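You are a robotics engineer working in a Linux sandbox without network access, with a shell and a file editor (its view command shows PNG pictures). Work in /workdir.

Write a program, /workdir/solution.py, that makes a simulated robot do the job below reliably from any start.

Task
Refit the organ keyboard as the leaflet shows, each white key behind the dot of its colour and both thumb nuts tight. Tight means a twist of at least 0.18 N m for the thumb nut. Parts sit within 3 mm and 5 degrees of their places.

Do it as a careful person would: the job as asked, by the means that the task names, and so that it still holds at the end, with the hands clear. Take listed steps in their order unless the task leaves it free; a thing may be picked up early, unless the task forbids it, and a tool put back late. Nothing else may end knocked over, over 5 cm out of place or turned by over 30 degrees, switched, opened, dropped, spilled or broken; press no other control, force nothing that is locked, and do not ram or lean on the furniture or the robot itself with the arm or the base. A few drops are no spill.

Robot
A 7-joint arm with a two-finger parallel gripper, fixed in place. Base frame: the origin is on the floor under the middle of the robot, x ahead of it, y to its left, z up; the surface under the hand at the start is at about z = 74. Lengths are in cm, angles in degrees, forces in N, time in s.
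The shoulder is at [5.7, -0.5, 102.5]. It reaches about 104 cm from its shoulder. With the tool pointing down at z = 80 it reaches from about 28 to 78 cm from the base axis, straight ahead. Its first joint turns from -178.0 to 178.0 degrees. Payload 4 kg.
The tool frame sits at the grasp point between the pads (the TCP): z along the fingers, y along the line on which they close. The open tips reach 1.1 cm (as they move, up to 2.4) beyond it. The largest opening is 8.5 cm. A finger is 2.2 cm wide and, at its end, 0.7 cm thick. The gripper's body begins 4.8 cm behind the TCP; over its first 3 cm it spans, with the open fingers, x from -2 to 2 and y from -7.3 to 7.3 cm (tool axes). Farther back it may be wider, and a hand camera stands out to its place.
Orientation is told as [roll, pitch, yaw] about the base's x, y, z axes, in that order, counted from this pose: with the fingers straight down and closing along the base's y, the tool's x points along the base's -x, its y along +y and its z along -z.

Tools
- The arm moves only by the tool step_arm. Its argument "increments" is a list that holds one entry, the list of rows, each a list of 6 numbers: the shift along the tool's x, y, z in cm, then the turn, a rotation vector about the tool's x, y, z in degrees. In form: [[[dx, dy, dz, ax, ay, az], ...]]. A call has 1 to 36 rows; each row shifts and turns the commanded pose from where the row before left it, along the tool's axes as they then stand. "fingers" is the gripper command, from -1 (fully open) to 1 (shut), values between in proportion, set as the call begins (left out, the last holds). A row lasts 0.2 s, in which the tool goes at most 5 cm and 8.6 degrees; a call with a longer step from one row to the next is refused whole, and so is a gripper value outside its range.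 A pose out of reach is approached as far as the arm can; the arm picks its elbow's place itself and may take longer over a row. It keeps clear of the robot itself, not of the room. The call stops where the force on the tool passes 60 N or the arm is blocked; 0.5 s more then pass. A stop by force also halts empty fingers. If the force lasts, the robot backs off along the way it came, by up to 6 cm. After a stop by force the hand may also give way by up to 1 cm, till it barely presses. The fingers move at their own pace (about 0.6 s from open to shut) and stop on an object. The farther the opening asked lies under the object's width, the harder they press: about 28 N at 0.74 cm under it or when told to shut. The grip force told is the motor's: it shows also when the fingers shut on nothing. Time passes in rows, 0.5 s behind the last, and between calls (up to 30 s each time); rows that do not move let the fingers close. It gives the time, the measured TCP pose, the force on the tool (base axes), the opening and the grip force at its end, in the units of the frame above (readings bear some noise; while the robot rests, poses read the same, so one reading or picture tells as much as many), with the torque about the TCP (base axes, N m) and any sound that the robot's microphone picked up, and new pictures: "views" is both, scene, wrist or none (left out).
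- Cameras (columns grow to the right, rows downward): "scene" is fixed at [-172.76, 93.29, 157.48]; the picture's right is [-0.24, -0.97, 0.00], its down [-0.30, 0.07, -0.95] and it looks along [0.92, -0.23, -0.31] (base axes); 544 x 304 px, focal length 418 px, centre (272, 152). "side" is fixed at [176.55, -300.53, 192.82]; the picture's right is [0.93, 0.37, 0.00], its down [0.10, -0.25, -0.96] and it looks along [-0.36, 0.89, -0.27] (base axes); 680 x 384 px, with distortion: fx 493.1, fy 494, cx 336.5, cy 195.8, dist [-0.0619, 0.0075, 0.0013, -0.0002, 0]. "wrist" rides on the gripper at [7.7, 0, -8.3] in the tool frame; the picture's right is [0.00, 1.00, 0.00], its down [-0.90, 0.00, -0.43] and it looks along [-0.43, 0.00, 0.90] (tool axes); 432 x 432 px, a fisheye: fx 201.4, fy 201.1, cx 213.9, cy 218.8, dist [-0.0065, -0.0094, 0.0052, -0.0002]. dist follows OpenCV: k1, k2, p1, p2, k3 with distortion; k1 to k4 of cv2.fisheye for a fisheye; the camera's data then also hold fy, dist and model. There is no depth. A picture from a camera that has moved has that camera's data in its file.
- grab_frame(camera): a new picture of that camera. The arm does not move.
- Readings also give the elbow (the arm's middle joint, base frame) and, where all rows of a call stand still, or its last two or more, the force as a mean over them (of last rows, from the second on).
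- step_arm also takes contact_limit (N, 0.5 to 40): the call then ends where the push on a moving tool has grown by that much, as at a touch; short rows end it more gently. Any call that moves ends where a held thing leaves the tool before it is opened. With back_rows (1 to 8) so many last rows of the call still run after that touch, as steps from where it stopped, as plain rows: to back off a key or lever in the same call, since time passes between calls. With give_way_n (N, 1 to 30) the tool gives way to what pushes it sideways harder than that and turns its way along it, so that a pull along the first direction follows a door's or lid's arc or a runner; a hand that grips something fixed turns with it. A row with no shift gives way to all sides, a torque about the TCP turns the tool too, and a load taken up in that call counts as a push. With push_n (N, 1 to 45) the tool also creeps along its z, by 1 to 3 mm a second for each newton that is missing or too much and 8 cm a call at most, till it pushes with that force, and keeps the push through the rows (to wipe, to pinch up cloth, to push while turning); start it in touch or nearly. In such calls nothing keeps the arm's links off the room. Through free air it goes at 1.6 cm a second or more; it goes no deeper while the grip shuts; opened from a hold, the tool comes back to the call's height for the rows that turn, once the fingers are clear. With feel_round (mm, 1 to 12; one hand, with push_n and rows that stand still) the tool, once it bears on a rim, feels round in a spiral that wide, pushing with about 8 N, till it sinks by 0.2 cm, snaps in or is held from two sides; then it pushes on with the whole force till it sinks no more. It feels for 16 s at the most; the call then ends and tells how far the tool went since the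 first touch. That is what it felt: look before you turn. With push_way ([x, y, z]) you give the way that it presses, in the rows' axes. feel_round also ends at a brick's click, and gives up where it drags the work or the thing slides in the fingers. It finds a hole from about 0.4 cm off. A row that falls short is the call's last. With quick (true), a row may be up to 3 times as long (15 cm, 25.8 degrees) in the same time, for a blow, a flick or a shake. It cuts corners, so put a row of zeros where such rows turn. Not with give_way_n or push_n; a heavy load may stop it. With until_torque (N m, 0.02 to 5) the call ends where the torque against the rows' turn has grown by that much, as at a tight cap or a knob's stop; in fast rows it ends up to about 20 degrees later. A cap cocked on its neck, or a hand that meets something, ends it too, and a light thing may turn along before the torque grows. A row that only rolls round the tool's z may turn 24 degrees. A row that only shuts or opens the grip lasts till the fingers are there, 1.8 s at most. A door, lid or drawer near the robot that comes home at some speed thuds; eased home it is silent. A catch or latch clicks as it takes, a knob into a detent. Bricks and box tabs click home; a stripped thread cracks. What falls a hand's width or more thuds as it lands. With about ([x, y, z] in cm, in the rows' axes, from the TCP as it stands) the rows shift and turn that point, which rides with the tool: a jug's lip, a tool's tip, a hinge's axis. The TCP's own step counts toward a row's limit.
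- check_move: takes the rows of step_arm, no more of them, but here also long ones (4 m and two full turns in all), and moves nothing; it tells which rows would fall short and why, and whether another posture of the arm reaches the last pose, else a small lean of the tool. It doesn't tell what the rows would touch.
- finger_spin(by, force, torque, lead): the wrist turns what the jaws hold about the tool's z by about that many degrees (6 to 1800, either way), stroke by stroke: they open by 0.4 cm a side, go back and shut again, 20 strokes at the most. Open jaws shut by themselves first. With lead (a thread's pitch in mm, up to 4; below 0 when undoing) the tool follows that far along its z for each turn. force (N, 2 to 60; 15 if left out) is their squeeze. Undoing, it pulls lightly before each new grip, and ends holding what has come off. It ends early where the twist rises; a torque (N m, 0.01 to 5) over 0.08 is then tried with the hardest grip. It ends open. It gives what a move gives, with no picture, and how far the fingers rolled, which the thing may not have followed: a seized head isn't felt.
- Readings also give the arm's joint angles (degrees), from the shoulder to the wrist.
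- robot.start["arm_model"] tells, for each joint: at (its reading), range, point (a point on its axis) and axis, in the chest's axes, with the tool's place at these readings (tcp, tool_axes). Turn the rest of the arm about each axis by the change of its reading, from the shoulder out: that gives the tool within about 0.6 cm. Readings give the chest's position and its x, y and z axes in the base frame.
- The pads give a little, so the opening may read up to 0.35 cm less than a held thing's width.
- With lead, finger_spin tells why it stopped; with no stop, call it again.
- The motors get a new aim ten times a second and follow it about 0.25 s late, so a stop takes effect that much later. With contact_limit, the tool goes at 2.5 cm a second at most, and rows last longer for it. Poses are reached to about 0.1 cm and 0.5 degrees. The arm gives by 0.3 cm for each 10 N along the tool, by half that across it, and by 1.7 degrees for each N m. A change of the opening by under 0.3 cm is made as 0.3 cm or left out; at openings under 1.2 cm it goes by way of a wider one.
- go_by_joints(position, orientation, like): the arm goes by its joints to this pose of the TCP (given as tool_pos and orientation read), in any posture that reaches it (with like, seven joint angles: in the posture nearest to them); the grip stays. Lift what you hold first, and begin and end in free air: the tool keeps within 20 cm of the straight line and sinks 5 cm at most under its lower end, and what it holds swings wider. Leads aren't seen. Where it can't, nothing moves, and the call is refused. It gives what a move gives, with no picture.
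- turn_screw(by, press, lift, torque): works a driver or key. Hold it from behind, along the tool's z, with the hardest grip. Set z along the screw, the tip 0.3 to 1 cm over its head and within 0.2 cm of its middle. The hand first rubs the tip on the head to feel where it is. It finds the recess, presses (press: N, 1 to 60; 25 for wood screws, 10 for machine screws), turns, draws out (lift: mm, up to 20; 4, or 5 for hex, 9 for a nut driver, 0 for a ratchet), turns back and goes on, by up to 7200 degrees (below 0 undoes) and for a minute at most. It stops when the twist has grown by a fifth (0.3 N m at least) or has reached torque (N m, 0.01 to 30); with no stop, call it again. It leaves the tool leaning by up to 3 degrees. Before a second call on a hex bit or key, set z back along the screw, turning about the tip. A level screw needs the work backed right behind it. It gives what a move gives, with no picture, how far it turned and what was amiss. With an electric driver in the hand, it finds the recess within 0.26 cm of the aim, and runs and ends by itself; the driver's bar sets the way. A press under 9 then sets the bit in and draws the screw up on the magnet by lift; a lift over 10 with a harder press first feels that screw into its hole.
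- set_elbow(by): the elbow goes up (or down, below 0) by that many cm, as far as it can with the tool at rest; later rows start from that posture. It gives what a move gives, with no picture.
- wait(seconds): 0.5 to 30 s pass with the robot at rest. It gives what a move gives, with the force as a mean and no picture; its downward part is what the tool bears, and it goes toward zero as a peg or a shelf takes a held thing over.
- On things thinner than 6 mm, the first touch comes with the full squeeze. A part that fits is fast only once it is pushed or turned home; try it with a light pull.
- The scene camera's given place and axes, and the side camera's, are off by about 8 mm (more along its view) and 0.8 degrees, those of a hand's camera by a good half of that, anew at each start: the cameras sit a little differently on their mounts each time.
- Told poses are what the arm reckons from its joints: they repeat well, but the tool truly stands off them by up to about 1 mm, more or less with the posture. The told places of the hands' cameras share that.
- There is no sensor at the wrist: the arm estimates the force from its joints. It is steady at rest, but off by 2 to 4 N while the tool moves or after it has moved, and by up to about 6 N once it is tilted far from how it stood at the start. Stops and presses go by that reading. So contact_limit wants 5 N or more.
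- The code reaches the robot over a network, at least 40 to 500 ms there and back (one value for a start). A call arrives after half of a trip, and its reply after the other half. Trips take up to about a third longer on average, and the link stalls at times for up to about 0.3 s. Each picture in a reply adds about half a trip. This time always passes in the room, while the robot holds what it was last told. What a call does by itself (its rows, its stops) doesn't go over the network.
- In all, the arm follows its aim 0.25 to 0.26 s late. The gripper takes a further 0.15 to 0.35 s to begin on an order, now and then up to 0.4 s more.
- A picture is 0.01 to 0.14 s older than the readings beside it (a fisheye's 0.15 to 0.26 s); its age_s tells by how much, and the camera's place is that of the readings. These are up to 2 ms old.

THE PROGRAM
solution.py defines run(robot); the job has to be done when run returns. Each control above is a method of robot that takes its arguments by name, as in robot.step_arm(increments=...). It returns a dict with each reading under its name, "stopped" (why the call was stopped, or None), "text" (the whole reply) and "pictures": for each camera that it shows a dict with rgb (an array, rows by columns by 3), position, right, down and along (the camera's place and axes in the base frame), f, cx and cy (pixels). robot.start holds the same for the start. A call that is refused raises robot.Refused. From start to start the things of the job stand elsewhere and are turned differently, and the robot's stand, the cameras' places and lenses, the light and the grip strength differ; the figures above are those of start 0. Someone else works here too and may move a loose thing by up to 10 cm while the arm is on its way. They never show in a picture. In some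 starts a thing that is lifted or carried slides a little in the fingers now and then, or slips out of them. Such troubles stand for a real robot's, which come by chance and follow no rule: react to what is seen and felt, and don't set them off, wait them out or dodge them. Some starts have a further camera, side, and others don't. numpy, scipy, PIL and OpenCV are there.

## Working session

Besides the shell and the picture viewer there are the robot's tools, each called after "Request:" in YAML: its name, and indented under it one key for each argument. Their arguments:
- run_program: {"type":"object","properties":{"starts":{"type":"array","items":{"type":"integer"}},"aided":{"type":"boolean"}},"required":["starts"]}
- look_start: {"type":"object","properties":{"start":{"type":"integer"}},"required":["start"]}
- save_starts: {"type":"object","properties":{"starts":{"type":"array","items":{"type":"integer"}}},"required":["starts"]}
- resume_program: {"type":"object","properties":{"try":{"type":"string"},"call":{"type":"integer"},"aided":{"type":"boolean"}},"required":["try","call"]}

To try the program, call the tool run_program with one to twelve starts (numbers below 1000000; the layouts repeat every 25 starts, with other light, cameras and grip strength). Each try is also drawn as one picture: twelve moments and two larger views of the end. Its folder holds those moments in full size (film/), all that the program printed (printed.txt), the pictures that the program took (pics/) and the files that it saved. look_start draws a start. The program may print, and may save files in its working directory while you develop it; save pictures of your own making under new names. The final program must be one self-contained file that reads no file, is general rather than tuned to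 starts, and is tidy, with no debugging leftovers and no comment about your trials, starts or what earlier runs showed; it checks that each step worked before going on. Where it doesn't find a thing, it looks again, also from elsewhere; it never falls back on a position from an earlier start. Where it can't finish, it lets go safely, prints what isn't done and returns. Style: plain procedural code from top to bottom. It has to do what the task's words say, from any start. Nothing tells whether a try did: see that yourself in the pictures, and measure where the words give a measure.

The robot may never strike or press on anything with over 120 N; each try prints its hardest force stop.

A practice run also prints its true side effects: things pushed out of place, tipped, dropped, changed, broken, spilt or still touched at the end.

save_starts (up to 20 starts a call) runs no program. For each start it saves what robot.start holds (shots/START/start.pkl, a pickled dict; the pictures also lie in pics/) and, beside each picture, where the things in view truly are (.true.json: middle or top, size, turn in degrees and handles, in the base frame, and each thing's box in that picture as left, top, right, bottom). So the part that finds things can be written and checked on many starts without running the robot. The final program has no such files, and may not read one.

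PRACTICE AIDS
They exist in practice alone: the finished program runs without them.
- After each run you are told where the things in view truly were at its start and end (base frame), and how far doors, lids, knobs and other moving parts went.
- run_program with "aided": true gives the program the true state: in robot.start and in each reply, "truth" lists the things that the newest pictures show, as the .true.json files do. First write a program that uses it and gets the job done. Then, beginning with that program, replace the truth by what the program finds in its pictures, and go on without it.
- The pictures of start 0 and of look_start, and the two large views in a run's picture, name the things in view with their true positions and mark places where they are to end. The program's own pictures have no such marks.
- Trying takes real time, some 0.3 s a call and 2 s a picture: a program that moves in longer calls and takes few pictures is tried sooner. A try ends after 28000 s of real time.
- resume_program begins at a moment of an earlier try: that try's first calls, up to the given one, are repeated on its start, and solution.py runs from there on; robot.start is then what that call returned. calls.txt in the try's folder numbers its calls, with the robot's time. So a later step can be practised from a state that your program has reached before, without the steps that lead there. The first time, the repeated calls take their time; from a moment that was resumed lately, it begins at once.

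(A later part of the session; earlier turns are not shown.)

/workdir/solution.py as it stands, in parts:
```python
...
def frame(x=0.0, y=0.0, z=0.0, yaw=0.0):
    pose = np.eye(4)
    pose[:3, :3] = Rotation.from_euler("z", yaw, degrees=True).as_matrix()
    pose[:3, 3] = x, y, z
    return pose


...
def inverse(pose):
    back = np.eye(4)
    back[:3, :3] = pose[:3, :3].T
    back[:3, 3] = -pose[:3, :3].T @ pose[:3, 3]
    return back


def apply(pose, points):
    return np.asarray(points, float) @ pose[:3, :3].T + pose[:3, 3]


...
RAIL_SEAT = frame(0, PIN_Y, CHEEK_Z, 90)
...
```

Request:
run_program:
  starts: [300,301,303,304,305,308,316,317,320,322,323,324]

```text
start 300: the program ran to its end; ended at 1879 s after 705 calls; force stops 0; side effects: none; picture: runs/034_start300/film.png
truly, at the start (base frame, cm): key bed middle [46.0, 45.9, 77.0], turned -46.0 degrees; red dot key middle [60.1, 19.8, 75.2], turned -45.0 degrees; orange dot key middle [28.0, 52.6, 75.2], turned -44.0 degrees; yellow dot key middle [50.1, 27.1, 75.2], turned -47.0 degrees; green dot key middle [15.2, 64.6, 75.2], turned -43.0 degrees; teal dot key middle [24.3, 55.6, 75.2], turned -50.0 degrees; blue dot key middle [64.9, 16.5, 75.2], turned -54.0 degrees; purple dot key middle [18.3, 60.1, 75.2], turned -44.0 degrees; pink dot key middle [57.9, 25.6, 75.2], turned -55.0 degrees; black key middle [27.7, 69.4, 75.2], turned 49.0 degrees; black key middle [37.8, 74.7, 75.2], turned 76.0 degrees; black key middle [76.6, 14.7, 75.2], turned -67.0 degrees; black key middle [9.9, 71.2, 75.2], turned -32.0 degrees; black key middle [68.1, 34.2, 75.2], turned -139.0 degrees; key rail middle [33.1, 35.5, 74.5], turned -50.0 degrees; thumb nut middle [71.4, 43.2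, 74.7], turned -16.0 degrees
truly, at the end (base frame, cm): key bed middle [46.0, 45.9, 77.0], turned -46.0 degrees; red dot key middle [40.9, 52.5, 77.7], turned -46.0 degrees; orange dot key middle [42.5, 50.8, 77.7], turned -46.0 degrees; yellow dot key middle [44.1, 49.1, 77.7], turned -46.0 degrees; green dot key middle [45.8, 47.3, 77.7], turned -47.0 degrees; teal dot key middle [47.4, 45.7, 77.7], turned -46.0 degrees; blue dot key middle [49.0, 44.0, 77.7], turned -46.0 degrees; purple dot key middle [50.7, 42.2, 77.7], turned -46.0 degrees; pink dot key middle [52.2, 40.5, 77.7], turned -46.0 degrees; black key middle [43.3, 53.4, 77.7], turned -47.0 degrees; black key middle [45.2, 51.4, 77.7], turned -46.0 degrees; black key middle [48.1, 48.4, 77.7], turned -46.0 degrees; black key middle [49.9, 46.5, 77.7], turned -47.0 degrees; black key middle [51.7, 44.5, 77.7], turned -46.0 degrees; key rail middle [50.5, 50.2, 78.3], turned -46.0 degrees; thumb nut middle [58.1, 42.2, 79.5], turned -39.0 degrees
The keyboard is refitted and both thumb nuts are tight.

start 301: the program ran to its end; ended at 1667 s after 597 calls; force stops 0; side effects: none; picture: runs/034_start301/film.png
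truly, at the start (base frame, cm): key bed middle [43.5, 43.9, 77.0], turned -52.0 degrees; red dot key middle [50.1, 10.9, 75.2], turned -46.0 degrees; orange dot key middle [21.9, 48.0, 75.2], turned -41.0 degrees; yellow dot key middle [45.2, 21.1, 75.2], turned -42.0 degrees; green dot key middle [7.0, 56.6, 75.2], turned -47.0 degrees; teal dot key middle [16.5, 50.2, 75.2], turned -44.0 degrees; blue dot key middle [56.5, 8.3, 75.2], turned -53.0 degrees; purple dot key middle [10.4, 52.9, 75.2], turned -50.0 degrees; pink dot key middle [46.9, 15.9, 75.2], turned -43.0 degrees; black key middle [24.0, 61.9, 75.2], turned 47.0 degrees; black key middle [31.2, 66.0, 75.2], turned 22.0 degrees; black key middle [64.1, 1.3, 75.2], turned -52.0 degrees; black key middle [11.3, 71.9, 75.2], turned -55.0 degrees; black key middle [59.1, 24.1, 75.2], turned -139.0 degrees; key rail middle [30.2, 30.4, 74.5], turned -66.0 degrees; thumb nut middle [58.9, 33.0, 74.7], turned -18.0 degrees
truly, at the end (base frame, cm): key bed middle [43.5, 44.0, 77.0], turned -52.0 degrees; red dot key middle [39.2, 51.0, 77.7], turned -53.0 degrees; orange dot key middle [40.6, 49.1, 77.7], turned -52.0 degrees; yellow dot key middle [42.0, 47.3, 77.7], turned -52.0 degrees; green dot key middle [43.4, 45.4, 77.7], turned -52.0 degrees; teal dot key middle [44.9, 43.5, 77.7], turned -52.0 degrees; blue dot key middle [46.3, 41.7, 77.7], turned -52.0 degrees; purple dot key middle [47.8, 39.8, 77.7], turned -52.0 degrees; pink dot key middle [49.2, 38.0, 77.7], turned -52.0 degrees; black key middle [43.3, 49.4, 77.7], turned -52.0 degrees; black key middle [45.9, 46.2, 77.7], turned -52.0 degrees; black key middle [47.5, 44.0, 77.7], turned -52.0 degrees; black key middle [49.1, 41.9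, 77.7], turned -52.0 degrees; black key middle [41.6, 51.6, 77.7], turned -52.0 degrees; key rail middle [48.5, 47.7, 78.3], turned -52.0 degrees; thumb nut middle [41.6, 56.5, 79.5], turned -81.0 degrees
The red key slipped from the fingers.
The keyboard is refitted and both thumb nuts are tight.

start 303: the program ran to its end; ended at 1897 s after 808 calls; force stops 0; side effects: none; picture: runs/034_start303/film.png
truly, at the start (base frame, cm): key bed middle [37.4, 43.5, 77.0], turned -47.0 degrees; red dot key middle [50.1, 17.2, 75.2], turned -49.0 degrees; orange dot key middle [18.7, 48.7, 75.2], turned -52.0 degrees; yellow dot key middle [41.5, 24.4, 75.2], turned -46.0 degrees; green dot key middle [7.6, 62.2, 75.2], turned -51.0 degrees; teal dot key middle [11.4, 50.1, 75.2], turned -45.0 degrees; blue dot key middle [49.9, 9.5, 75.2], turned -40.0 degrees; purple dot key middle [11.2, 57.1, 75.2], turned -47.0 degrees; pink dot key middle [44.9, 20.0, 75.2], turned -51.0 degrees; black key middle [21.0, 65.8, 75.2], turned 38.0 degrees; black key middle [25.3, 68.4, 75.2], turned 49.0 degrees; black key middle [63.6, 11.4, 75.2], turned -64.0 degrees; black key middle [7.7, 75.2, 75.2], turned -42.0 degrees; black key middle [60.5, 31.0, 75.2], turned -135.0 degrees; key rail middle [19.9, 29.5, 74.5], turned 132.0 degrees; thumb nut middle [60.5, 40.7, 74.7], turned 179.0 degrees
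truly, at the end (base frame, cm): key bed middle [37.4, 43.5, 77.0], turned -47.0 degrees; red dot key middle [32.4, 50.1, 77.7], turned -47.0 degrees; orange dot key middle [34.0, 48.4, 77.7], turned -47.0 degrees; yellow dot key middle [35.7, 46.7, 77.7], turned -47.0 degrees; green dot key middle [37.2, 45.0, 77.7], turned -47.0 degrees; teal dot key middle [38.8, 43.2, 77.7], turned -47.0 degrees; blue dot key middle [40.4, 41.5, 77.7], turned -47.0 degrees; purple dot key middle [42.0, 39.8, 77.7], turned -47.0 degrees; pink dot key middle [43.6, 38.1, 77.7], turned -47.0 degrees; black key middle [39.5, 46.0, 77.7], turned -47.0 degrees; black key middle [41.4, 44.0, 77.7], turned -47.0 degrees; black key middle [34.8, 51.0, 77.7], turned -47.0 degrees; black key middle [43.2, 42.0, 77.7], turned -47.0 degrees; black key middle [36.7, 49.0, 77.7], turned -47.0 degrees; key rail middle [42.0, 47.6, 78.3], turned 133.0 degrees; thumb nut middle [34.4, 55.9, 79.5], turned -133.0 degrees
The red key slipped from the fingers.
The yellow key slipped from the fingers.
The pink key slipped from the fingers.
The black key slipped from the fingers.
The keyboard is refitted and both thumb nuts are tight.

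start 304: the program ran to its end; ended at 2423 s after 849 calls; force stops 0; side effects: none; picture: runs/034_start304/film.png
truly, at the start (base frame, cm): key bed middle [40.6, 39.5, 77.0], turned -49.0 degrees; red dot key middle [48.2, 11.1, 75.2], turned -43.0 degrees; orange dot key middle [20.9, 43.2, 75.2], turned -41.0 degrees; yellow dot key middle [43.0, 18.8, 75.2], turned -47.0 degrees; green dot key middle [8.5, 57.6, 75.2], turned -46.0 degrees; teal dot key middle [17.4, 47.8, 75.2], turned -43.0 degrees; blue dot key middle [55.5, 8.8, 75.2], turned -48.0 degrees; purple dot key middle [10.9, 51.6, 75.2], turned -45.0 degrees; pink dot key middle [50.4, 19.1, 75.2], turned -45.0 degrees; black key middle [27.2, 59.3, 75.2], turned 38.0 degrees; black key middle [29.4, 66.4, 75.2], turned 43.0 degrees; black key middle [59.1, -0.3, 75.2], turned -46.0 degrees; black key middle [6.1, 68.1, 75.2], turned -55.0 degrees; black key middle [60.5, 25.8, 75.2], turned -133.0 degrees; key rail middle [27.0, 27.7, 74.5], turned -66.0 degrees; thumb nut middle [62.3, 31.4, 74.7], turned -56.0 degrees
truly, at the end (base frame, cm): key bed middle [40.6, 39.5, 77.0], turned -48.0 degrees; red dot key middle [35.7, 46.2, 77.7], turned -48.0 degrees; orange dot key middle [37.3, 44.5, 77.7], turned -48.0 degrees; yellow dot key middle [38.8, 42.8, 77.7], turned -48.0 degrees; green dot key middle [40.4, 41.0, 77.7], turned -48.0 degrees; teal dot key middle [41.9, 39.2, 77.7], turned -48.0 degrees; blue dot key middle [43.5, 37.4, 77.7], turned -49.0 degrees; purple dot key middle [45.1, 35.7, 77.7], turned -49.0 degrees; pink dot key middle [46.6, 34.0, 77.7], turned -48.0 degrees; black key middle [38.1, 47.1, 77.7], turned -48.0 degrees;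 black key middle [46.3, 37.9, 77.7], turned -49.0 degrees; black key middle [40.0, 45.0, 77.7], turned -48.0 degrees; black key middle [42.7, 41.9, 77.7], turned -48.0 degrees; black key middle [44.4, 39.9, 77.7], turned -48.0 degrees; key rail middle [45.2, 43.6, 78.3], turned -49.0 degrees; thumb nut middle [37.8, 51.9, 79.5], turned -24.0 degrees
The red key slipped from the fingers.
The red key slipped from the fingers.
The red key slipped from the fingers.
The red key slipped from the fingers.
The black key slipped from the fingers.
The keyboard is refitted and both thumb nuts are tight.

start 305: the program ran to its end; ended at 1545 s after 561 calls; force stops 0; side effects: none; picture: runs/034_start305/film.png
truly, at the start (base frame, cm): key bed middle [46.4, 33.2, 77.0], turned -144.0 degrees; red dot key middle [60.0, 4.0, 75.2], turned -44.0 degrees; orange dot key middle [29.8, 39.5, 75.2], turned -39.0 degrees; yellow dot key middle [51.6, 13.7, 75.2], turned -45.0 degrees; green dot key middle [18.5, 51.2, 75.2], turned -45.0 degrees; teal dot key middle [20.8, 40.8, 75.2], turned -41.0 degrees; blue dot key middle [67.1, 4.6, 75.2], turned -48.0 degrees; purple dot key middle [19.8, 45.9, 75.2], turned -45.0 degrees; pink dot key middle [54.6, 6.7, 75.2], turned -47.0 degrees; black key middle [30.8, 56.1, 75.2], turned 41.0 degrees; black key middle [39.3, 58.9, 75.2], turned 52.0 degrees; black key middle [75.4, 5.8, 75.2], turned -48.0 degrees; black key middle [20.4, 63.5, 75.2], turned -68.0 degrees; black key middle [65.2, 17.2, 75.2], turned -129.0 degrees; key rail middle [33.6, 17.6, 74.5], turned 123.0 degrees; thumb nut middle [64.8, 26.9, 74.7], turned -73.0 degrees
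truly, at the end (base frame, cm): key bed middle [46.5, 33.2, 77.0], turned -144.0 degrees; red dot key middle [53.6, 37.4, 77.7], turned -144.0 degrees; orange dot key middle [51.7, 36.0, 77.7], turned -144.0 degrees; yellow dot key middle [49.8, 34.6, 77.7], turned -144.0 degrees; green dot key middle [47.9, 33.3, 77.7], turned -144.0 degrees; teal dot key middle [46.0, 31.8, 77.7], turned -144.0 degrees; blue dot key middle [44.1, 30.4, 77.7], turned -144.0 degrees; purple dot key middle [42.2, 29.0, 77.7], turned -144.0 degrees; pink dot key middle [40.2, 27.7, 77.7], turned -144.0 degrees; black key middle [44.3, 27.7, 77.7], turned -144.0 degrees; black key middle [54.2, 34.9, 77.7], turned -144.0 degrees; black key middle [46.4, 29.3, 77.7], turned -144.0 degrees; black key middle [48.6, 30.8, 77.7], turned -144.0 degrees; black key middle [51.9, 33.2, 77.7], turned -144.0 degrees; key rail middle [50.0, 28.2, 78.3], turned 36.0 degrees; thumb nut middle [59.0, 34.8, 79.5], turned -132.0 degrees
The keyboard is refitted and both thumb nuts are tight.

start 308: the program ran to its end; ended at 1648 s after 648 calls; force stops 0; side effects: none; picture: runs/034_start308/film.png
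truly, at the start (base frame, cm): key bed middle [35.7, 43.1, 77.0], turned -43.0 degrees; red dot key middle [50.5, 17.6, 75.2], turned -46.0 degrees; orange dot key middle [19.1, 48.6, 75.2], turned -46.0 degrees; yellow dot key middle [42.3, 25.7, 75.2], turned -46.0 degrees; green dot key middle [12.2, 66.8, 75.2], turned -43.0 degrees; teal dot key middle [12.7, 52.2, 75.2], turned -37.0 degrees; blue dot key middle [53.0, 10.7, 75.2], turned -46.0 degrees; purple dot key middle [9.2, 56.5, 75.2], turned -45.0 degrees; pink dot key middle [46.0, 22.1, 75.2], turned -42.0 degrees; black key middle [36.4, 63.4, 75.2], turned 48.0 degrees; black key middle [24.4, 64.1, 75.2], turned 33.0 degrees; black key middle [67.8, 10.5, 75.2], turned -3.0 degrees; black key middle [6.1, 71.8, 75.2], turned -62.0 degrees; black key middle [58.9, 27.5, 75.2], turned -132.0 degrees; key rail middle [22.9, 27.0, 74.5], turned -38.0 degrees; thumb nut middle [55.0, 36.9, 74.7], turned 39.0 degrees
truly, at the end (base frame, cm): key bed middle [35.7, 43.1, 77.0], turned -43.0 degrees; red dot key middle [30.3, 49.3, 77.7], turned -43.0 degrees; orange dot key middle [32.0, 47.7, 77.7], turned -43.0 degrees; yellow dot key middle [33.7, 46.1, 77.7], turned -43.0 degrees; green dot key middle [35.4, 44.5, 77.7], turned -43.0 degrees; teal dot key middle [37.1, 42.9, 77.7], turned -43.0 degrees; blue dot key middle [38.8, 41.2, 77.7], turned -43.0 degrees; purple dot key middle [40.6, 39.7, 77.7], turned -43.0 degrees; pink dot key middle [42.3, 38.1, 77.7], turned -43.0 degrees; black key middle [34.6, 48.5, 77.7], turned -43.0 degrees; black key middle [39.6, 43.8, 77.7], turned -43.0 degrees; black key middle [37.6, 45.7, 77.7], turned -43.0 degrees; black key middle [41.6, 42.0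, 77.7], turned -43.0 degrees; black key middle [32.6, 50.4, 77.7], turned -43.0 degrees; key rail middle [40.0, 47.6, 78.3], turned -43.0 degrees; thumb nut middle [31.8, 55.2, 79.5], turned 5.0 degrees
The keyboard is refitted and both thumb nuts are tight.

start 316: the program ran to its end; ended at 1897 s after 658 calls; force stops 0; side effects: none; picture: runs/034_start316/film.png
truly, at the start (base frame, cm): key bed middle [53.5, -0.9, 77.0], turned -3.0 degrees; red dot key middle [39.6, -28.0, 75.2], turned -95.0 degrees; orange dot key middle [48.6, 13.6, 75.2], turned -93.0 degrees; yellow dot key middle [40.4, -15.3, 75.2], turned -87.0 degrees; green dot key middle [44.2, 35.4, 75.2], turned -84.0 degrees; teal dot key middle [41.2, 21.7, 75.2], turned -89.0 degrees; blue dot key middle [41.9, -33.8, 75.2], turned 90.0 degrees; purple dot key middle [41.2, 27.0, 75.2], turned -87.0 degrees; pink dot key middle [38.7, -22.0, 75.2], turned -95.0 degrees; black key middle [56.4, 28.7, 75.2], turned 5.0 degrees; black key middle [63.2, 27.7, 75.2], turned -22.0 degrees; black key middle [47.1, -43.7, 75.2], turned -104.0 degrees; black key middle [50.2, 42.7, 75.2], turned -113.0 degrees; black key middle [54.6, -20.6, 75.2], turned -176.0 degrees; key rail middle [33.1, 1.0, 74.5], turned -89.0 degrees; thumb nut middle [67.3, -15.2, 74.7], turned -100.0 degrees
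truly, at the end (base frame, cm): key bed middle [53.5, -0.9, 77.0], turned -3.0 degrees; red dot key middle [45.3, 0.3, 77.7], turned -3.0 degrees; orange dot key middle [47.7, 0.2, 77.7], turned -3.0 degrees; yellow dot key middle [50.0, 0.0, 77.7], turned -3.0 degrees; green dot key middle [52.3, 0.0, 77.7], turned -3.0 degrees; teal dot key middle [54.8, -0.2, 77.7], turned -3.0 degrees; blue dot key middle [57.1, -0.2, 77.7], turned -3.0 degrees; purple dot key middle [59.5, -0.4, 77.7], turned -3.0 degrees; pink dot key middle [61.8, -0.5, 77.7], turned -3.0 degrees; black key middle [58.7, 2.0, 77.7], turned -3.0 degrees; black key middle [53.3, 2.2, 77.7], turned -2.0 degrees; black key middle [56.0, 2.1, 77.7], turned -3.0 degrees; black key middle [49.2, 2.5, 77.7], turned -2.0 degrees; black key middle [46.4, 2.5, 77.7], turned -3.0 degrees; key rail middle [53.8, 5.3, 78.3], turned 177.0 degrees; thumb nut middle [42.7, 5.7, 79.5], turned 46.0 degrees
The blue key slipped from the fingers.
The keyboard is refitted and both thumb nuts are tight.

start 317: the program ran to its end; ended at 1662 s after 643 calls; force stops 0; side effects: none; picture: runs/034_start317/film.png
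truly, at the start (base frame, cm): key bed middle [50.9, 9.0, 77.0], turned -91.0 degrees; red dot key middle [39.8, -16.6, 75.2], turned -91.0 degrees; orange dot key middle [42.7, 27.6, 75.2], turned -94.0 degrees; yellow dot key middle [41.4, -7.5, 75.2], turned -90.0 degrees; green dot key middle [39.6, 42.8, 75.2], turned -93.0 degrees; teal dot key middle [37.1, 33.3, 75.2], turned -85.0 degrees; blue dot key middle [38.2, -23.3, 75.2], turned -91.0 degrees; purple dot key middle [38.5, 38.0, 75.2], turned -89.0 degrees; pink dot key middle [38.0, -12.0, 75.2], turned -94.0 degrees; black key middle [55.6, 39.1, 75.2], turned -12.0 degrees; black key middle [66.4, 30.2, 75.2], turned -4.0 degrees; black key middle [46.9, -34.4, 75.2], turned -67.0 degrees; black key middle [54.7, 49.0, 75.2], turned -89.0 degrees; black key middle [55.3, -15.2, 75.2], turned -171.0 degrees; key rail middle [32.5, 11.8, 74.5], turned 73.0 degrees; thumb nut middle [60.8, -11.3, 74.7], turned -79.0 degrees
truly, at the end (base frame, cm): key bed middle [50.9, 9.0, 77.0], turned -91.0 degrees; red dot key middle [51.9, 17.2, 77.7], turned -91.0 degrees; orange dot key middle [51.8, 14.8, 77.7], turned -91.0 degrees; yellow dot key middle [51.8, 12.4, 77.7], turned -91.0 degrees; green dot key middle [51.7, 10.1, 77.7], turned -91.0 degrees; teal dot key middle [51.7, 7.8, 77.7], turned -91.0 degrees; blue dot key middle [51.6, 5.4, 77.7], turned -91.0 degrees; purple dot key middle [51.6, 3.0, 77.7], turned -91.0 degrees; pink dot key middle [51.5, 0.7, 77.7], turned -91.0 degrees; black key middle [54.1, 9.2, 77.7], turned -91.0 degrees; black key middle [53.9, 3.8, 77.7], turned -91.0 degrees; black key middle [54.1, 13.3, 77.7], turned -91.0 degrees; black key middle [54.0,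 6.6, 77.7], turned -91.0 degrees; black key middle [54.2, 16.1, 77.7], turned -91.0 degrees; key rail middle [57.0, 8.8, 78.3], turned 88.0 degrees; thumb nut middle [57.3, 19.9, 79.5], turned -40.0 degrees
The red key slipped from the fingers.
The red key slipped from the fingers.
The purple key slipped from the fingers.
The keyboard is refitted and both thumb nuts are tight.

start 320: the program ran to its end; ended at 1846 s after 717 calls; force stops 0; side effects: none; picture: runs/034_start320/film.png
truly, at the start (base frame, cm): key bed middle [50.5, 5.3, 77.0], turned -100.0 degrees; red dot key middle [40.2, -25.8, 75.2], turned -95.0 degrees; orange dot key middle [41.9, 23.8, 75.2], turned -85.0 degrees; yellow dot key middle [37.7, -12.4, 75.2], turned -91.0 degrees; green dot key middle [41.2, 39.0, 75.2], turned -86.0 degrees; teal dot key middle [40.7, 29.3, 75.2], turned -89.0 degrees; blue dot key middle [44.1, -30.6, 75.2], turned -88.0 degrees; purple dot key middle [40.0, 34.3, 75.2], turned -89.0 degrees; pink dot key middle [37.2, -17.3, 75.2], turned -91.0 degrees; black key middle [54.8, 31.5, 75.2], turned 4.0 degrees; black key middle [69.0, 28.8, 75.2], turned 5.0 degrees; black key middle [51.6, -39.1, 75.2], turned -62.0 degrees; black key middle [54.3, 45.3, 75.2], turned -91.0 degrees; black key middle [55.1, -17.1, 75.2], turned -175.0 degrees; key rail middle [30.8, 5.6, 74.5], turned -81.0 degrees; thumb nut middle [50.6, -18.4, 74.7], turned 64.0 degrees
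truly, at the end (base frame, cm): key bed middle [50.4, 5.4, 77.0], turned -100.0 degrees; red dot key middle [52.7, 13.4, 77.7], turned -100.0 degrees; orange dot key middle [52.3, 11.0, 77.7], turned -101.0 degrees; yellow dot key middle [51.9, 8.7, 77.7], turned -100.0 degrees; green dot key middle [51.4, 6.4, 77.7], turned -101.0 degrees; teal dot key middle [51.1, 4.1, 77.7], turned -100.0 degrees; blue dot key middle [50.6, 1.8, 77.7], turned -100.0 degrees; purple dot key middle [50.2, -0.5, 77.7], turned -100.0 degrees; pink dot key middle [49.8, -2.9, 77.7], turned -100.0 degrees; black key middle [53.6, 5.1, 77.7], turned -100.0 degrees; black key middle [53.2, 2.5, 77.7], turned -101.0 degrees; black key middle [54.4, 9.2, 77.7], turned -101.0 degrees; black key middle [52.6, -0.2, 77.7], turned -100.0 degrees; black key middle [54.9, 12.0, 77.7], turned -100.0 degrees; key rail middle [56.5, 4.2, 78.3], turned -100.0 degrees; thumb nut middle [58.5, 15.2, 79.5], turned 87.0 degrees
The black key slipped from the fingers.
The black key slipped from the fingers.
The keyboard is refitted and both thumb nuts are tight.

start 322: the program ran to its end; ended at 1763 s after 654 calls; force stops 0; side effects: none; picture: runs/034_start322/film.png
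truly, at the start (base frame, cm): key bed middle [54.6, 0.0, 77.0], turned -77.0 degrees; red dot key middle [38.9, -27.1, 75.2], turned -91.0 degrees; orange dot key middle [39.6, 18.2, 75.2], turned -91.0 degrees; yellow dot key middle [41.9, -18.5, 75.2], turned -88.0 degrees; green dot key middle [46.4, 35.0, 75.2], turned -88.0 degrees; teal dot key middle [37.7, 24.4, 75.2], turned -89.0 degrees; blue dot key middle [40.7, -33.1, 75.2], turned -94.0 degrees; purple dot key middle [40.3, 29.8, 75.2], turned -96.0 degrees; pink dot key middle [42.7, -23.0, 75.2], turned -91.0 degrees; black key middle [54.9, 23.6, 75.2], turned -5.0 degrees; black key middle [63.5, 26.3, 75.2], turned -28.0 degrees; black key middle [36.1, -40.3, 75.2], turned -85.0 degrees; black key middle [53.4, 41.8, 75.2], turned -77.0 degrees; black key middle [60.6, -25.2, 75.2], turned -177.0 degrees; key rail middle [35.6, -1.6, 74.5], turned -106.0 degrees; thumb nut middle [67.8, -20.1, 74.7], turned -80.0 degrees
truly, at the end (base frame, cm): key bed middle [54.7, 0.0, 77.0], turned -77.0 degrees; red dot key middle [53.6, 8.2, 77.7], turned -77.0 degrees; orange dot key middle [54.1, 5.9, 77.7], turned -77.0 degrees; yellow dot key middle [54.7, 3.6, 77.7], turned -77.0 degrees; green dot key middle [55.2, 1.3, 77.7], turned -77.0 degrees; teal dot key middle [55.7, -1.0, 77.7], turned -77.0 degrees; blue dot key middle [56.2, -3.3, 77.7], turned -77.0 degrees; purple dot key middle [56.8, -5.6, 77.7], turned -77.0 degrees; pink dot key middle [57.3, -7.8, 77.7], turned -77.0 degrees; black key middle [58.9, -4.2, 77.7], turned -77.0 degrees; black key middle [56.7, 5.1, 77.7], turned -77.0 degrees; black key middle [57.7, 1.0, 77.7], turned -77.0 degrees; black key middle [56.1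, 7.8, 77.7], turned -76.0 degrees; black key middle [58.2, -1.6, 77.7], turned -77.0 degrees; key rail middle [60.7, 1.4, 78.3], turned 103.0 degrees; thumb nut middle [58.2, 12.2, 79.5], turned -53.0 degrees
The green key slipped from the fingers.
The purple key slipped from the fingers.
The fingers missed the pink key.
The keyboard is refitted and both thumb nuts are tight.

start 323: the program ran to its end; ended at 1506 s after 538 calls; force stops 0; side effects: none; picture: runs/034_start323/film.png
truly, at the start (base frame, cm): key bed middle [41.8, 34.6, 77.0], turned -139.0 degrees; red dot key middle [53.5, 6.1, 75.2], turned -45.0 degrees; orange dot key middle [23.0, 39.5, 75.2], turned -37.0 degrees; yellow dot key middle [50.3, 19.1, 75.2], turned 144.0 degrees; green dot key middle [14.9, 53.8, 75.2], turned -45.0 degrees; teal dot key middle [18.8, 45.2, 75.2], turned -46.0 degrees; blue dot key middle [65.7, 7.8, 75.2], turned -47.0 degrees; purple dot key middle [16.2, 49.5, 75.2], turned -45.0 degrees; pink dot key middle [53.2, 13.2, 75.2], turned -49.0 degrees; black key middle [27.9, 57.8, 75.2], turned 51.0 degrees; black key middle [31.2, 60.7, 75.2], turned 47.0 degrees; black key middle [70.1, 3.0, 75.2], turned -25.0 degrees; black key middle [14.1, 62.1, 75.2], turned -20.0 degrees; black key middle [64.9, 22.7, 75.2], turned -132.0 degrees; key rail middle [30.6, 22.0, 74.5], turned -44.0 degrees; thumb nut middle [60.0, 32.6, 74.7], turned -37.0 degrees
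truly, at the end (base frame, cm): key bed middle [41.8, 34.5, 77.0], turned -139.0 degrees; red dot key middle [48.5, 39.3, 77.7], turned -139.0 degrees; orange dot key middle [46.8, 37.8, 77.7], turned -139.0 degrees; yellow dot key middle [45.0, 36.3, 77.7], turned -139.0 degrees; green dot key middle [43.3, 34.7, 77.7], turned -139.0 degrees; teal dot key middle [41.5, 33.2, 77.7], turned -139.0 degrees; blue dot key middle [39.8, 31.6, 77.7], turned -139.0 degrees; purple dot key middle [38.0, 30.1, 77.7], turned -139.0 degrees; pink dot key middle [36.2, 28.5, 77.7], turned -139.0 degrees; black key middle [49.4, 36.9, 77.7], turned -139.0 degrees; black key middle [40.1, 28.8, 77.7], turned -139.0 degrees; black key middle [42.2, 30.6, 77.7], turned -139.0 degrees; black key middle [47.3, 35.2, 77.7], turned -139.0 degrees; black key middle [44.1, 32.4, 77.7], turned -139.0 degrees; key rail middle [45.8, 29.9, 78.3], turned 41.0 degrees; thumb nut middle [54.2, 37.2, 79.5], turned -79.0 degrees
The keyboard is refitted and both thumb nuts are tight.

start 324: the program ran to its end; ended at 1593 s after 661 calls; force stops 0; side effects: none; picture: runs/034_start324/film.png
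truly, at the start (base frame, cm): key bed middle [48.3, 41.2, 77.0], turned -35.0 degrees; red dot key middle [63.3, 14.9, 75.2], turned -51.0 degrees; orange dot key middle [31.1, 48.8, 75.2], turned -45.0 degrees; yellow dot key middle [56.9, 24.7, 75.2], turned -46.0 degrees; green dot key middle [21.7, 63.2, 75.2], turned -45.0 degrees; teal dot key middle [26.9, 51.8, 75.2], turned -38.0 degrees; blue dot key middle [69.1, 12.2, 75.2], turned -39.0 degrees; purple dot key middle [23.1, 57.2, 75.2], turned -44.0 degrees; pink dot key middle [59.7, 19.7, 75.2], turned -50.0 degrees; black key middle [36.2, 62.0, 75.2], turned 37.0 degrees; black key middle [81.0, 11.0, 75.2], turned -70.0 degrees; black key middle [15.0, 66.3, 75.2], turned -52.0 degrees; black key middle [73.7, 25.8, 75.2], turned -126.0 degrees; key rail middle [53.4, 6.6, 74.5], turned -48.0 degrees; thumb nut middle [70.4, 36.0, 74.7], turned -61.0 degrees; thumb nut middle [74.4, 33.4, 74.7], turned -48.0 degrees
truly, at the end (base frame, cm): key bed middle [48.3, 41.2, 77.0], turned -35.0 degrees; red dot key middle [42.0, 46.6, 77.7], turned -35.0 degrees; orange dot key middle [43.9, 45.3, 77.7], turned -35.0 degrees; yellow dot key middle [45.9, 43.9, 77.7], turned -35.0 degrees; green dot key middle [47.8, 42.6, 77.7], turned -35.0 degrees; teal dot key middle [49.7, 41.3, 77.7], turned -35.0 degrees; blue dot key middle [51.6, 39.9, 77.7], turned -35.0 degrees; purple dot key middle [53.6, 38.5, 77.7], turned -35.0 degrees; pink dot key middle [55.5, 37.3, 77.7], turned -35.0 degrees; black key middle [44.1, 47.9, 77.7], turned -34.0 degrees; black key middle [54.2, 41.0, 77.7], turned -34.0 degrees; black key middle [49.8, 44.1, 77.7], turned -35.0 degrees; black key middle [46.4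, 46.3, 77.7], turned -34.0 degrees; black key middle [52.0, 42.5, 77.7], turned -35.0 degrees; key rail middle [51.7, 46.3, 78.3], turned -35.0 degrees; thumb nut middle [42.6, 52.6, 79.5], turned -58.0 degrees
The keyboard is refitted and both thumb nuts are tight.
```

```bash
cd /workdir; md5sum solution.py runs/034_start300/solution.py; for r in runs/034_*; do echo "$(basename $r) slips=$(grep -c slipped $r/printed.txt) missed=$(grep -c missed $r/printed.txt) spins(s): $(awk '/finger_spin/{printf "%.0f ", $2-t} {t=$2}' $r/calls.txt)"; done; ls runs/034_start300/pics | tail -3; ls runs/034_start300/film | tail -4
python3 - <<'P'
import glob,cv2,numpy as np
ims=[]
for r in sorted(glob.glob('/workdir/runs/034_*')):
    f=sorted(glob.glob(r+'/pics/*wrist.png'))[-1]
    im=cv2.imread(f)[::-1,::-1]; im=np.ascontiguousarray(im[60:340,50:385])
    cv2.putText(im,r[-3:],(4,16),0,.55,(0,255,255),2); ims.append(im)
cv2.imwrite('/tmp/a.png',np.vstack([np.hstack(ims[i:i+4]) for i in (0,4,8)]))
P
```

```text
3d82e16f1b6fca2ea3ec4932fd70708c  solution.py
3d82e16f1b6fca2ea3ec4932fd70708c  runs/034_start300/solution.py
034_start300 slips=0 missed=0 spins(s): 66 72 38 72 60 55 
034_start301 slips=1 missed=0 spins(s): 66 72 36 65 72 37 
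034_start303 slips=4 missed=0 spins(s): 65 59 49 72 59 55 
034_start304 slips=5 missed=0 spins(s): 66 60 60 59 74 62 
034_start305 slips=0 missed=0 spins(s): 65 72 39 66 72 38 
034_start308 slips=0 missed=0 spins(s): 65 60 50 59 72 60 
034_start316 slips=1 missed=0 spins(s): 62 73 52 62 71 53 
034_start317 slips=3 missed=0 spins(s): 65 59 49 59 72 53 
034_start320 slips=2 missed=0 spins(s): 65 61 49 67 60 48 
034_start322 slips=2 missed=1 spins(s): 65 59 49 60 72 54 
034_start323 slips=0 missed=0 spins(s): 65 72 38 66 59 52 
034_start324 slips=0 missed=0 spins(s): 73 72 49 72 72 40 
767_wrist.png
769_wrist.json
769_wrist.png
08_987s.png
09_1217s.png
10_1503s.png
11_1879s.png
```

View /tmp/a.png

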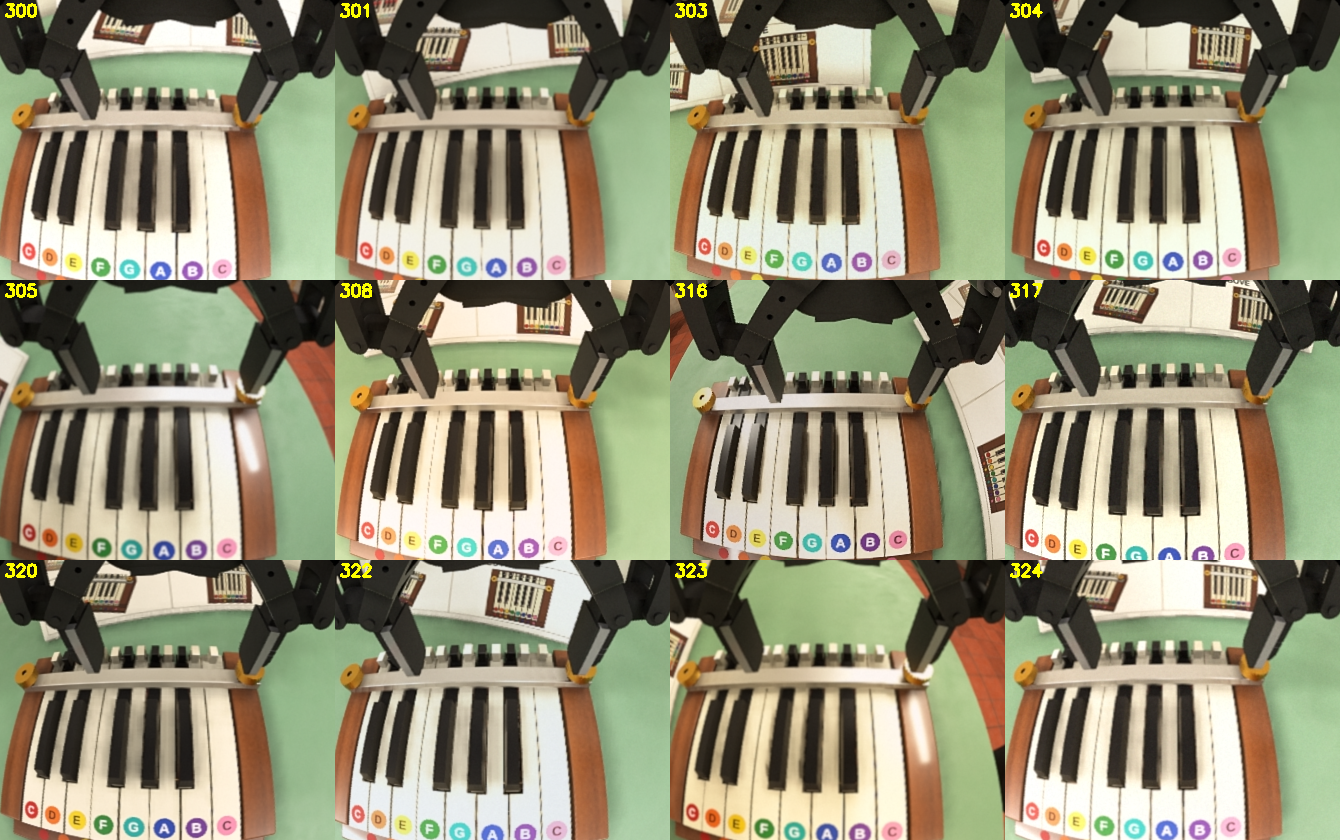

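View /workdir/runs/034_start304/film.png

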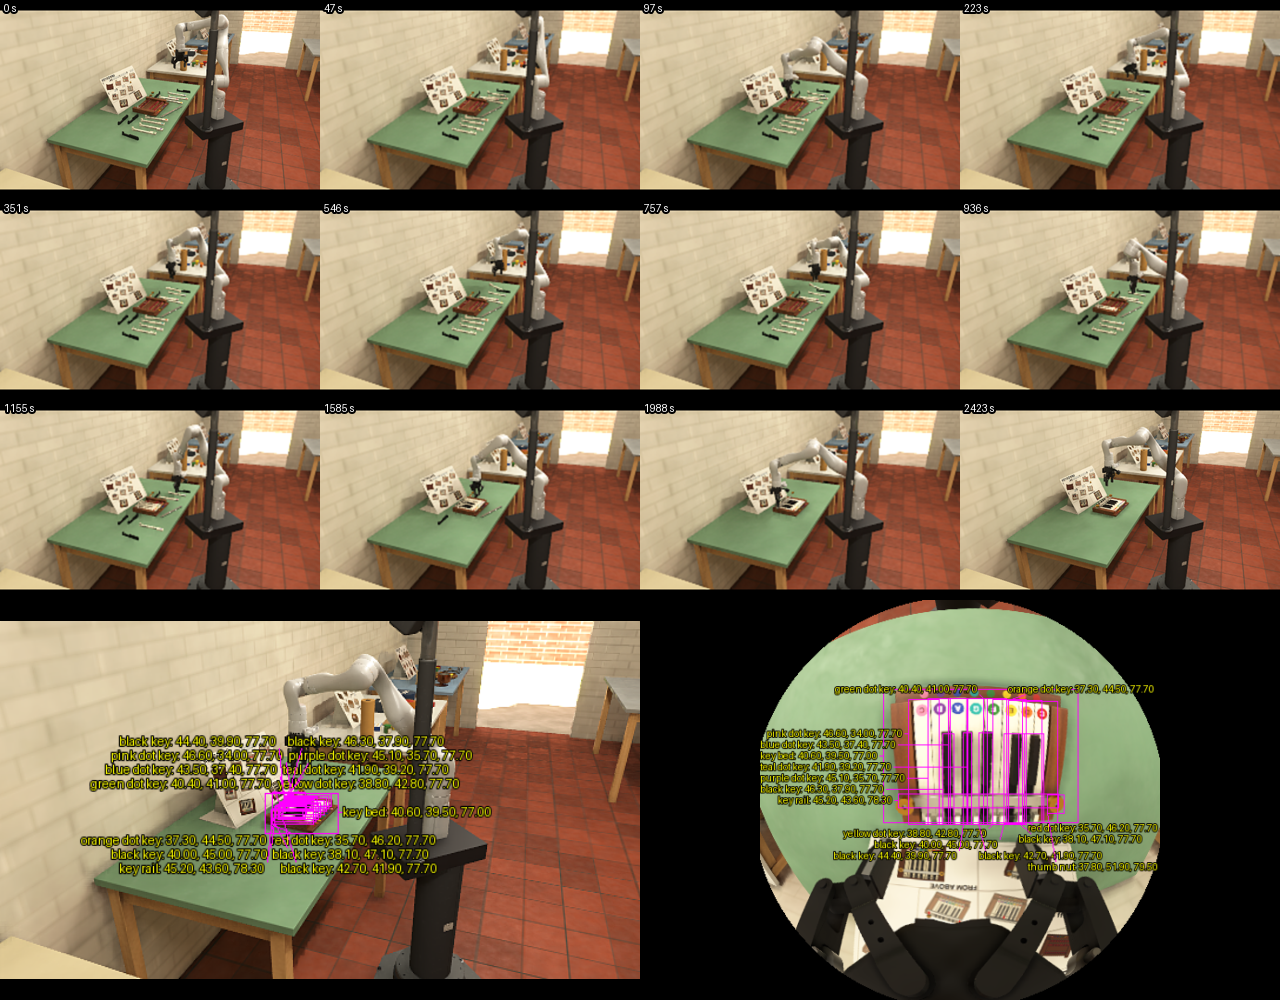

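```bash
cd /workdir && python3 - <<'P'
import numpy as np, solution as S
# bed x y yaw | 8 whites, 5 blacks, rail, nut (x y), copied from the run's true end state
D={300:"46.0 45.9 -46 40.9 52.5 42.5 50.8 44.1 49.1 45.8 47.3 47.4 45.7 49.0 44.0 50.7 42.2 52.2 40.5 43.3 53.4 45.2 51.4 48.1 48.4 49.9 46.5 51.7 44.5 50.5 50.2 58.1 42.2",
301:"43.5 44.0 -52 39.2 51.0 40.6 49.1 42.0 47.3 43.4 45.4 44.9 43.5 46.3 41.7 47.8 39.8 49.2 38.0 43.3 49.4 45.9 46.2 47.5 44.0 49.1 41.9 41.6 51.6 48.5 47.7 41.6 56.5",
303:"37.4 43.5 -47 32.4 50.1 34.0 48.4 35.7 46.7 37.2 45.0 38.8 43.2 40.4 41.5 42.0 39.8 43.6 38.1 39.5 46.0 41.4 44.0 34.8 51.0 43.2 42.0 36.7 49.0 42.0 47.6 34.4 55.9",
304:"40.6 39.5 -48 35.7 46.2 37.3 44.5 38.8 42.8 40.4 41.0 41.9 39.2 43.5 37.4 45.1 35.7 46.6 34.0 38.1 47.1 46.3 37.9 40.0 45.0 42.7 41.9 44.4 39.9 45.2 43.6 37.8 51.9",
305:"46.5 33.2 -144 53.6 37.4 51.7 36.0 49.8 34.6 47.9 33.3 46.0 31.8 44.1 30.4 42.2 29.0 40.2 27.7 44.3 27.7 54.2 34.9 46.4 29.3 48.6 30.8 51.9 33.2 50.0 28.2 59.0 34.8",
308:"35.7 43.1 -43 30.3 49.3 32.0 47.7 33.7 46.1 35.4 44.5 37.1 42.9 38.8 41.2 40.6 39.7 42.3 38.1 34.6 48.5 39.6 43.8 37.6 45.7 41.6 42.0 32.6 50.4 40.0 47.6 31.8 55.2",
316:"53.5 -0.9 -3 45.3 0.3 47.7 0.2 50.0 0.0 52.3 0.0 54.8 -0.2 57.1 -0.2 59.5 -0.4 61.8 -0.5 58.7 2.0 53.3 2.2 56.0 2.1 49.2 2.5 46.4 2.5 53.8 5.3 42.7 5.7",
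317:"50.9 9.0 -91 51.9 17.2 51.8 14.8 51.8 12.4 51.7 10.1 51.7 7.8 51.6 5.4 51.6 3.0 51.5 0.7 54.1 9.2 53.9 3.8 54.1 13.3 54.0 6.6 54.2 16.1 57.0 8.8 57.3 19.9",
320:"50.4 5.4 -100 52.7 13.4 52.3 11.0 51.9 8.7 51.4 6.4 51.1 4.1 50.6 1.8 50.2 -0.5 49.8 -2.9 53.6 5.1 53.2 2.5 54.4 9.2 52.6 -0.2 54.9 12.0 56.5 4.2 58.5 15.2",
322:"54.7 0.0 -77 53.6 8.2 54.1 5.9 54.7 3.6 55.2 1.3 55.7 -1.0 56.2 -3.3 56.8 -5.6 57.3 -7.8 58.9 -4.2 56.7 5.1 57.7 1.0 56.1 7.8 58.2 -1.6 60.7 1.4 58.2 12.2",
323:"41.8 34.5 -139 48.5 39.3 46.8 37.8 45.0 36.3 43.3 34.7 41.5 33.2 39.8 31.6 38.0 30.1 36.2 28.5 49.4 36.9 40.1 28.8 42.2 30.6 47.3 35.2 44.1 32.4 45.8 29.9 54.2 37.2",
324:"48.3 41.2 -35 42.0 46.6 43.9 45.3 45.9 43.9 47.8 42.6 49.7 41.3 51.6 39.9 53.6 38.5 55.5 37.3 44.1 47.9 54.2 41.0 49.8 44.1 46.4 46.3 52.0 42.5 51.7 46.3 42.6 52.6"}
xy=lambda seats:np.array([s[:2,3] for s in seats])
for k,t in D.items():
    v=np.array(t.split(),float); P=S.apply(S.inverse(S.frame(v[0],v[1],0,v[2])),np.c_[v[3:].reshape(-1,2),np.zeros(15)])[:,:2]
    n=lambda a:np.linalg.norm(a,axis=-1)
    b=P[8:13][np.argsort(P[8:13,0])]
    print(k,'mm: whites %.1f blacks %.1f rail %.1f nut %.1f'%(10*n(P[:8]-xy(S.WHITE_SEATS)).max(),10*n(b-xy(S.BLACK_SEATS)).max(),10*n(P[13]-S.RAIL_SEAT[:2,3]),10*n(P[14]-xy(S.NUT_SEATS)).min()))
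P
md5sum solution.py
```

```text
300 mm: whites 1.6 blacks 1.5 rail 1.1 nut 0.8
301 mm: whites 1.6 blacks 1.5 rail 1.9 nut 1.5
303 mm: whites 1.7 blacks 1.5 rail 1.4 nut 1.5
304 mm: whites 1.7 blacks 1.2 rail 0.5 nut 1.1
305 mm: whites 1.2 blacks 1.1 rail 1.1 nut 1.2
308 mm: whites 0.9 blacks 1.1 rail 1.3 nut 0.8
316 mm: whites 1.2 blacks 1.0 rail 0.9 nut 1.0
317 mm: whites 1.3 blacks 1.4 rail 1.0 nut 1.7
320 mm: whites 1.5 blacks 1.7 rail 1.6 nut 1.8
322 mm: whites 0.6 blacks 0.7 rail 0.4 nut 0.6
323 mm: whites 1.6 blacks 1.5 rail 0.2 nut 0.3
324 mm: whites 1.9 blacks 1.5 rail 1.4 nut 0.8
3d82e16f1b6fca2ea3ec4932fd70708c  solution.py
```

```bash
cd /workdir && md5sum solution.py && python3 -m py_compile solution.py && echo compiles && wc -l solution.py && grep -nE "open\(|truth|pickle|imwrite|np\.save|np\.load" solution.py | head; ls -d */ | head -30
```

```text
3d82e16f1b6fca2ea3ec4932fd70708c  solution.py
compiles
1594 solution.py
__pycache__/
dev/
pics/
runs/
shots/
src/
src_v1/
src_v2/
src_v3/
src_v4/
src_v5/
src_v6/
start0/
```

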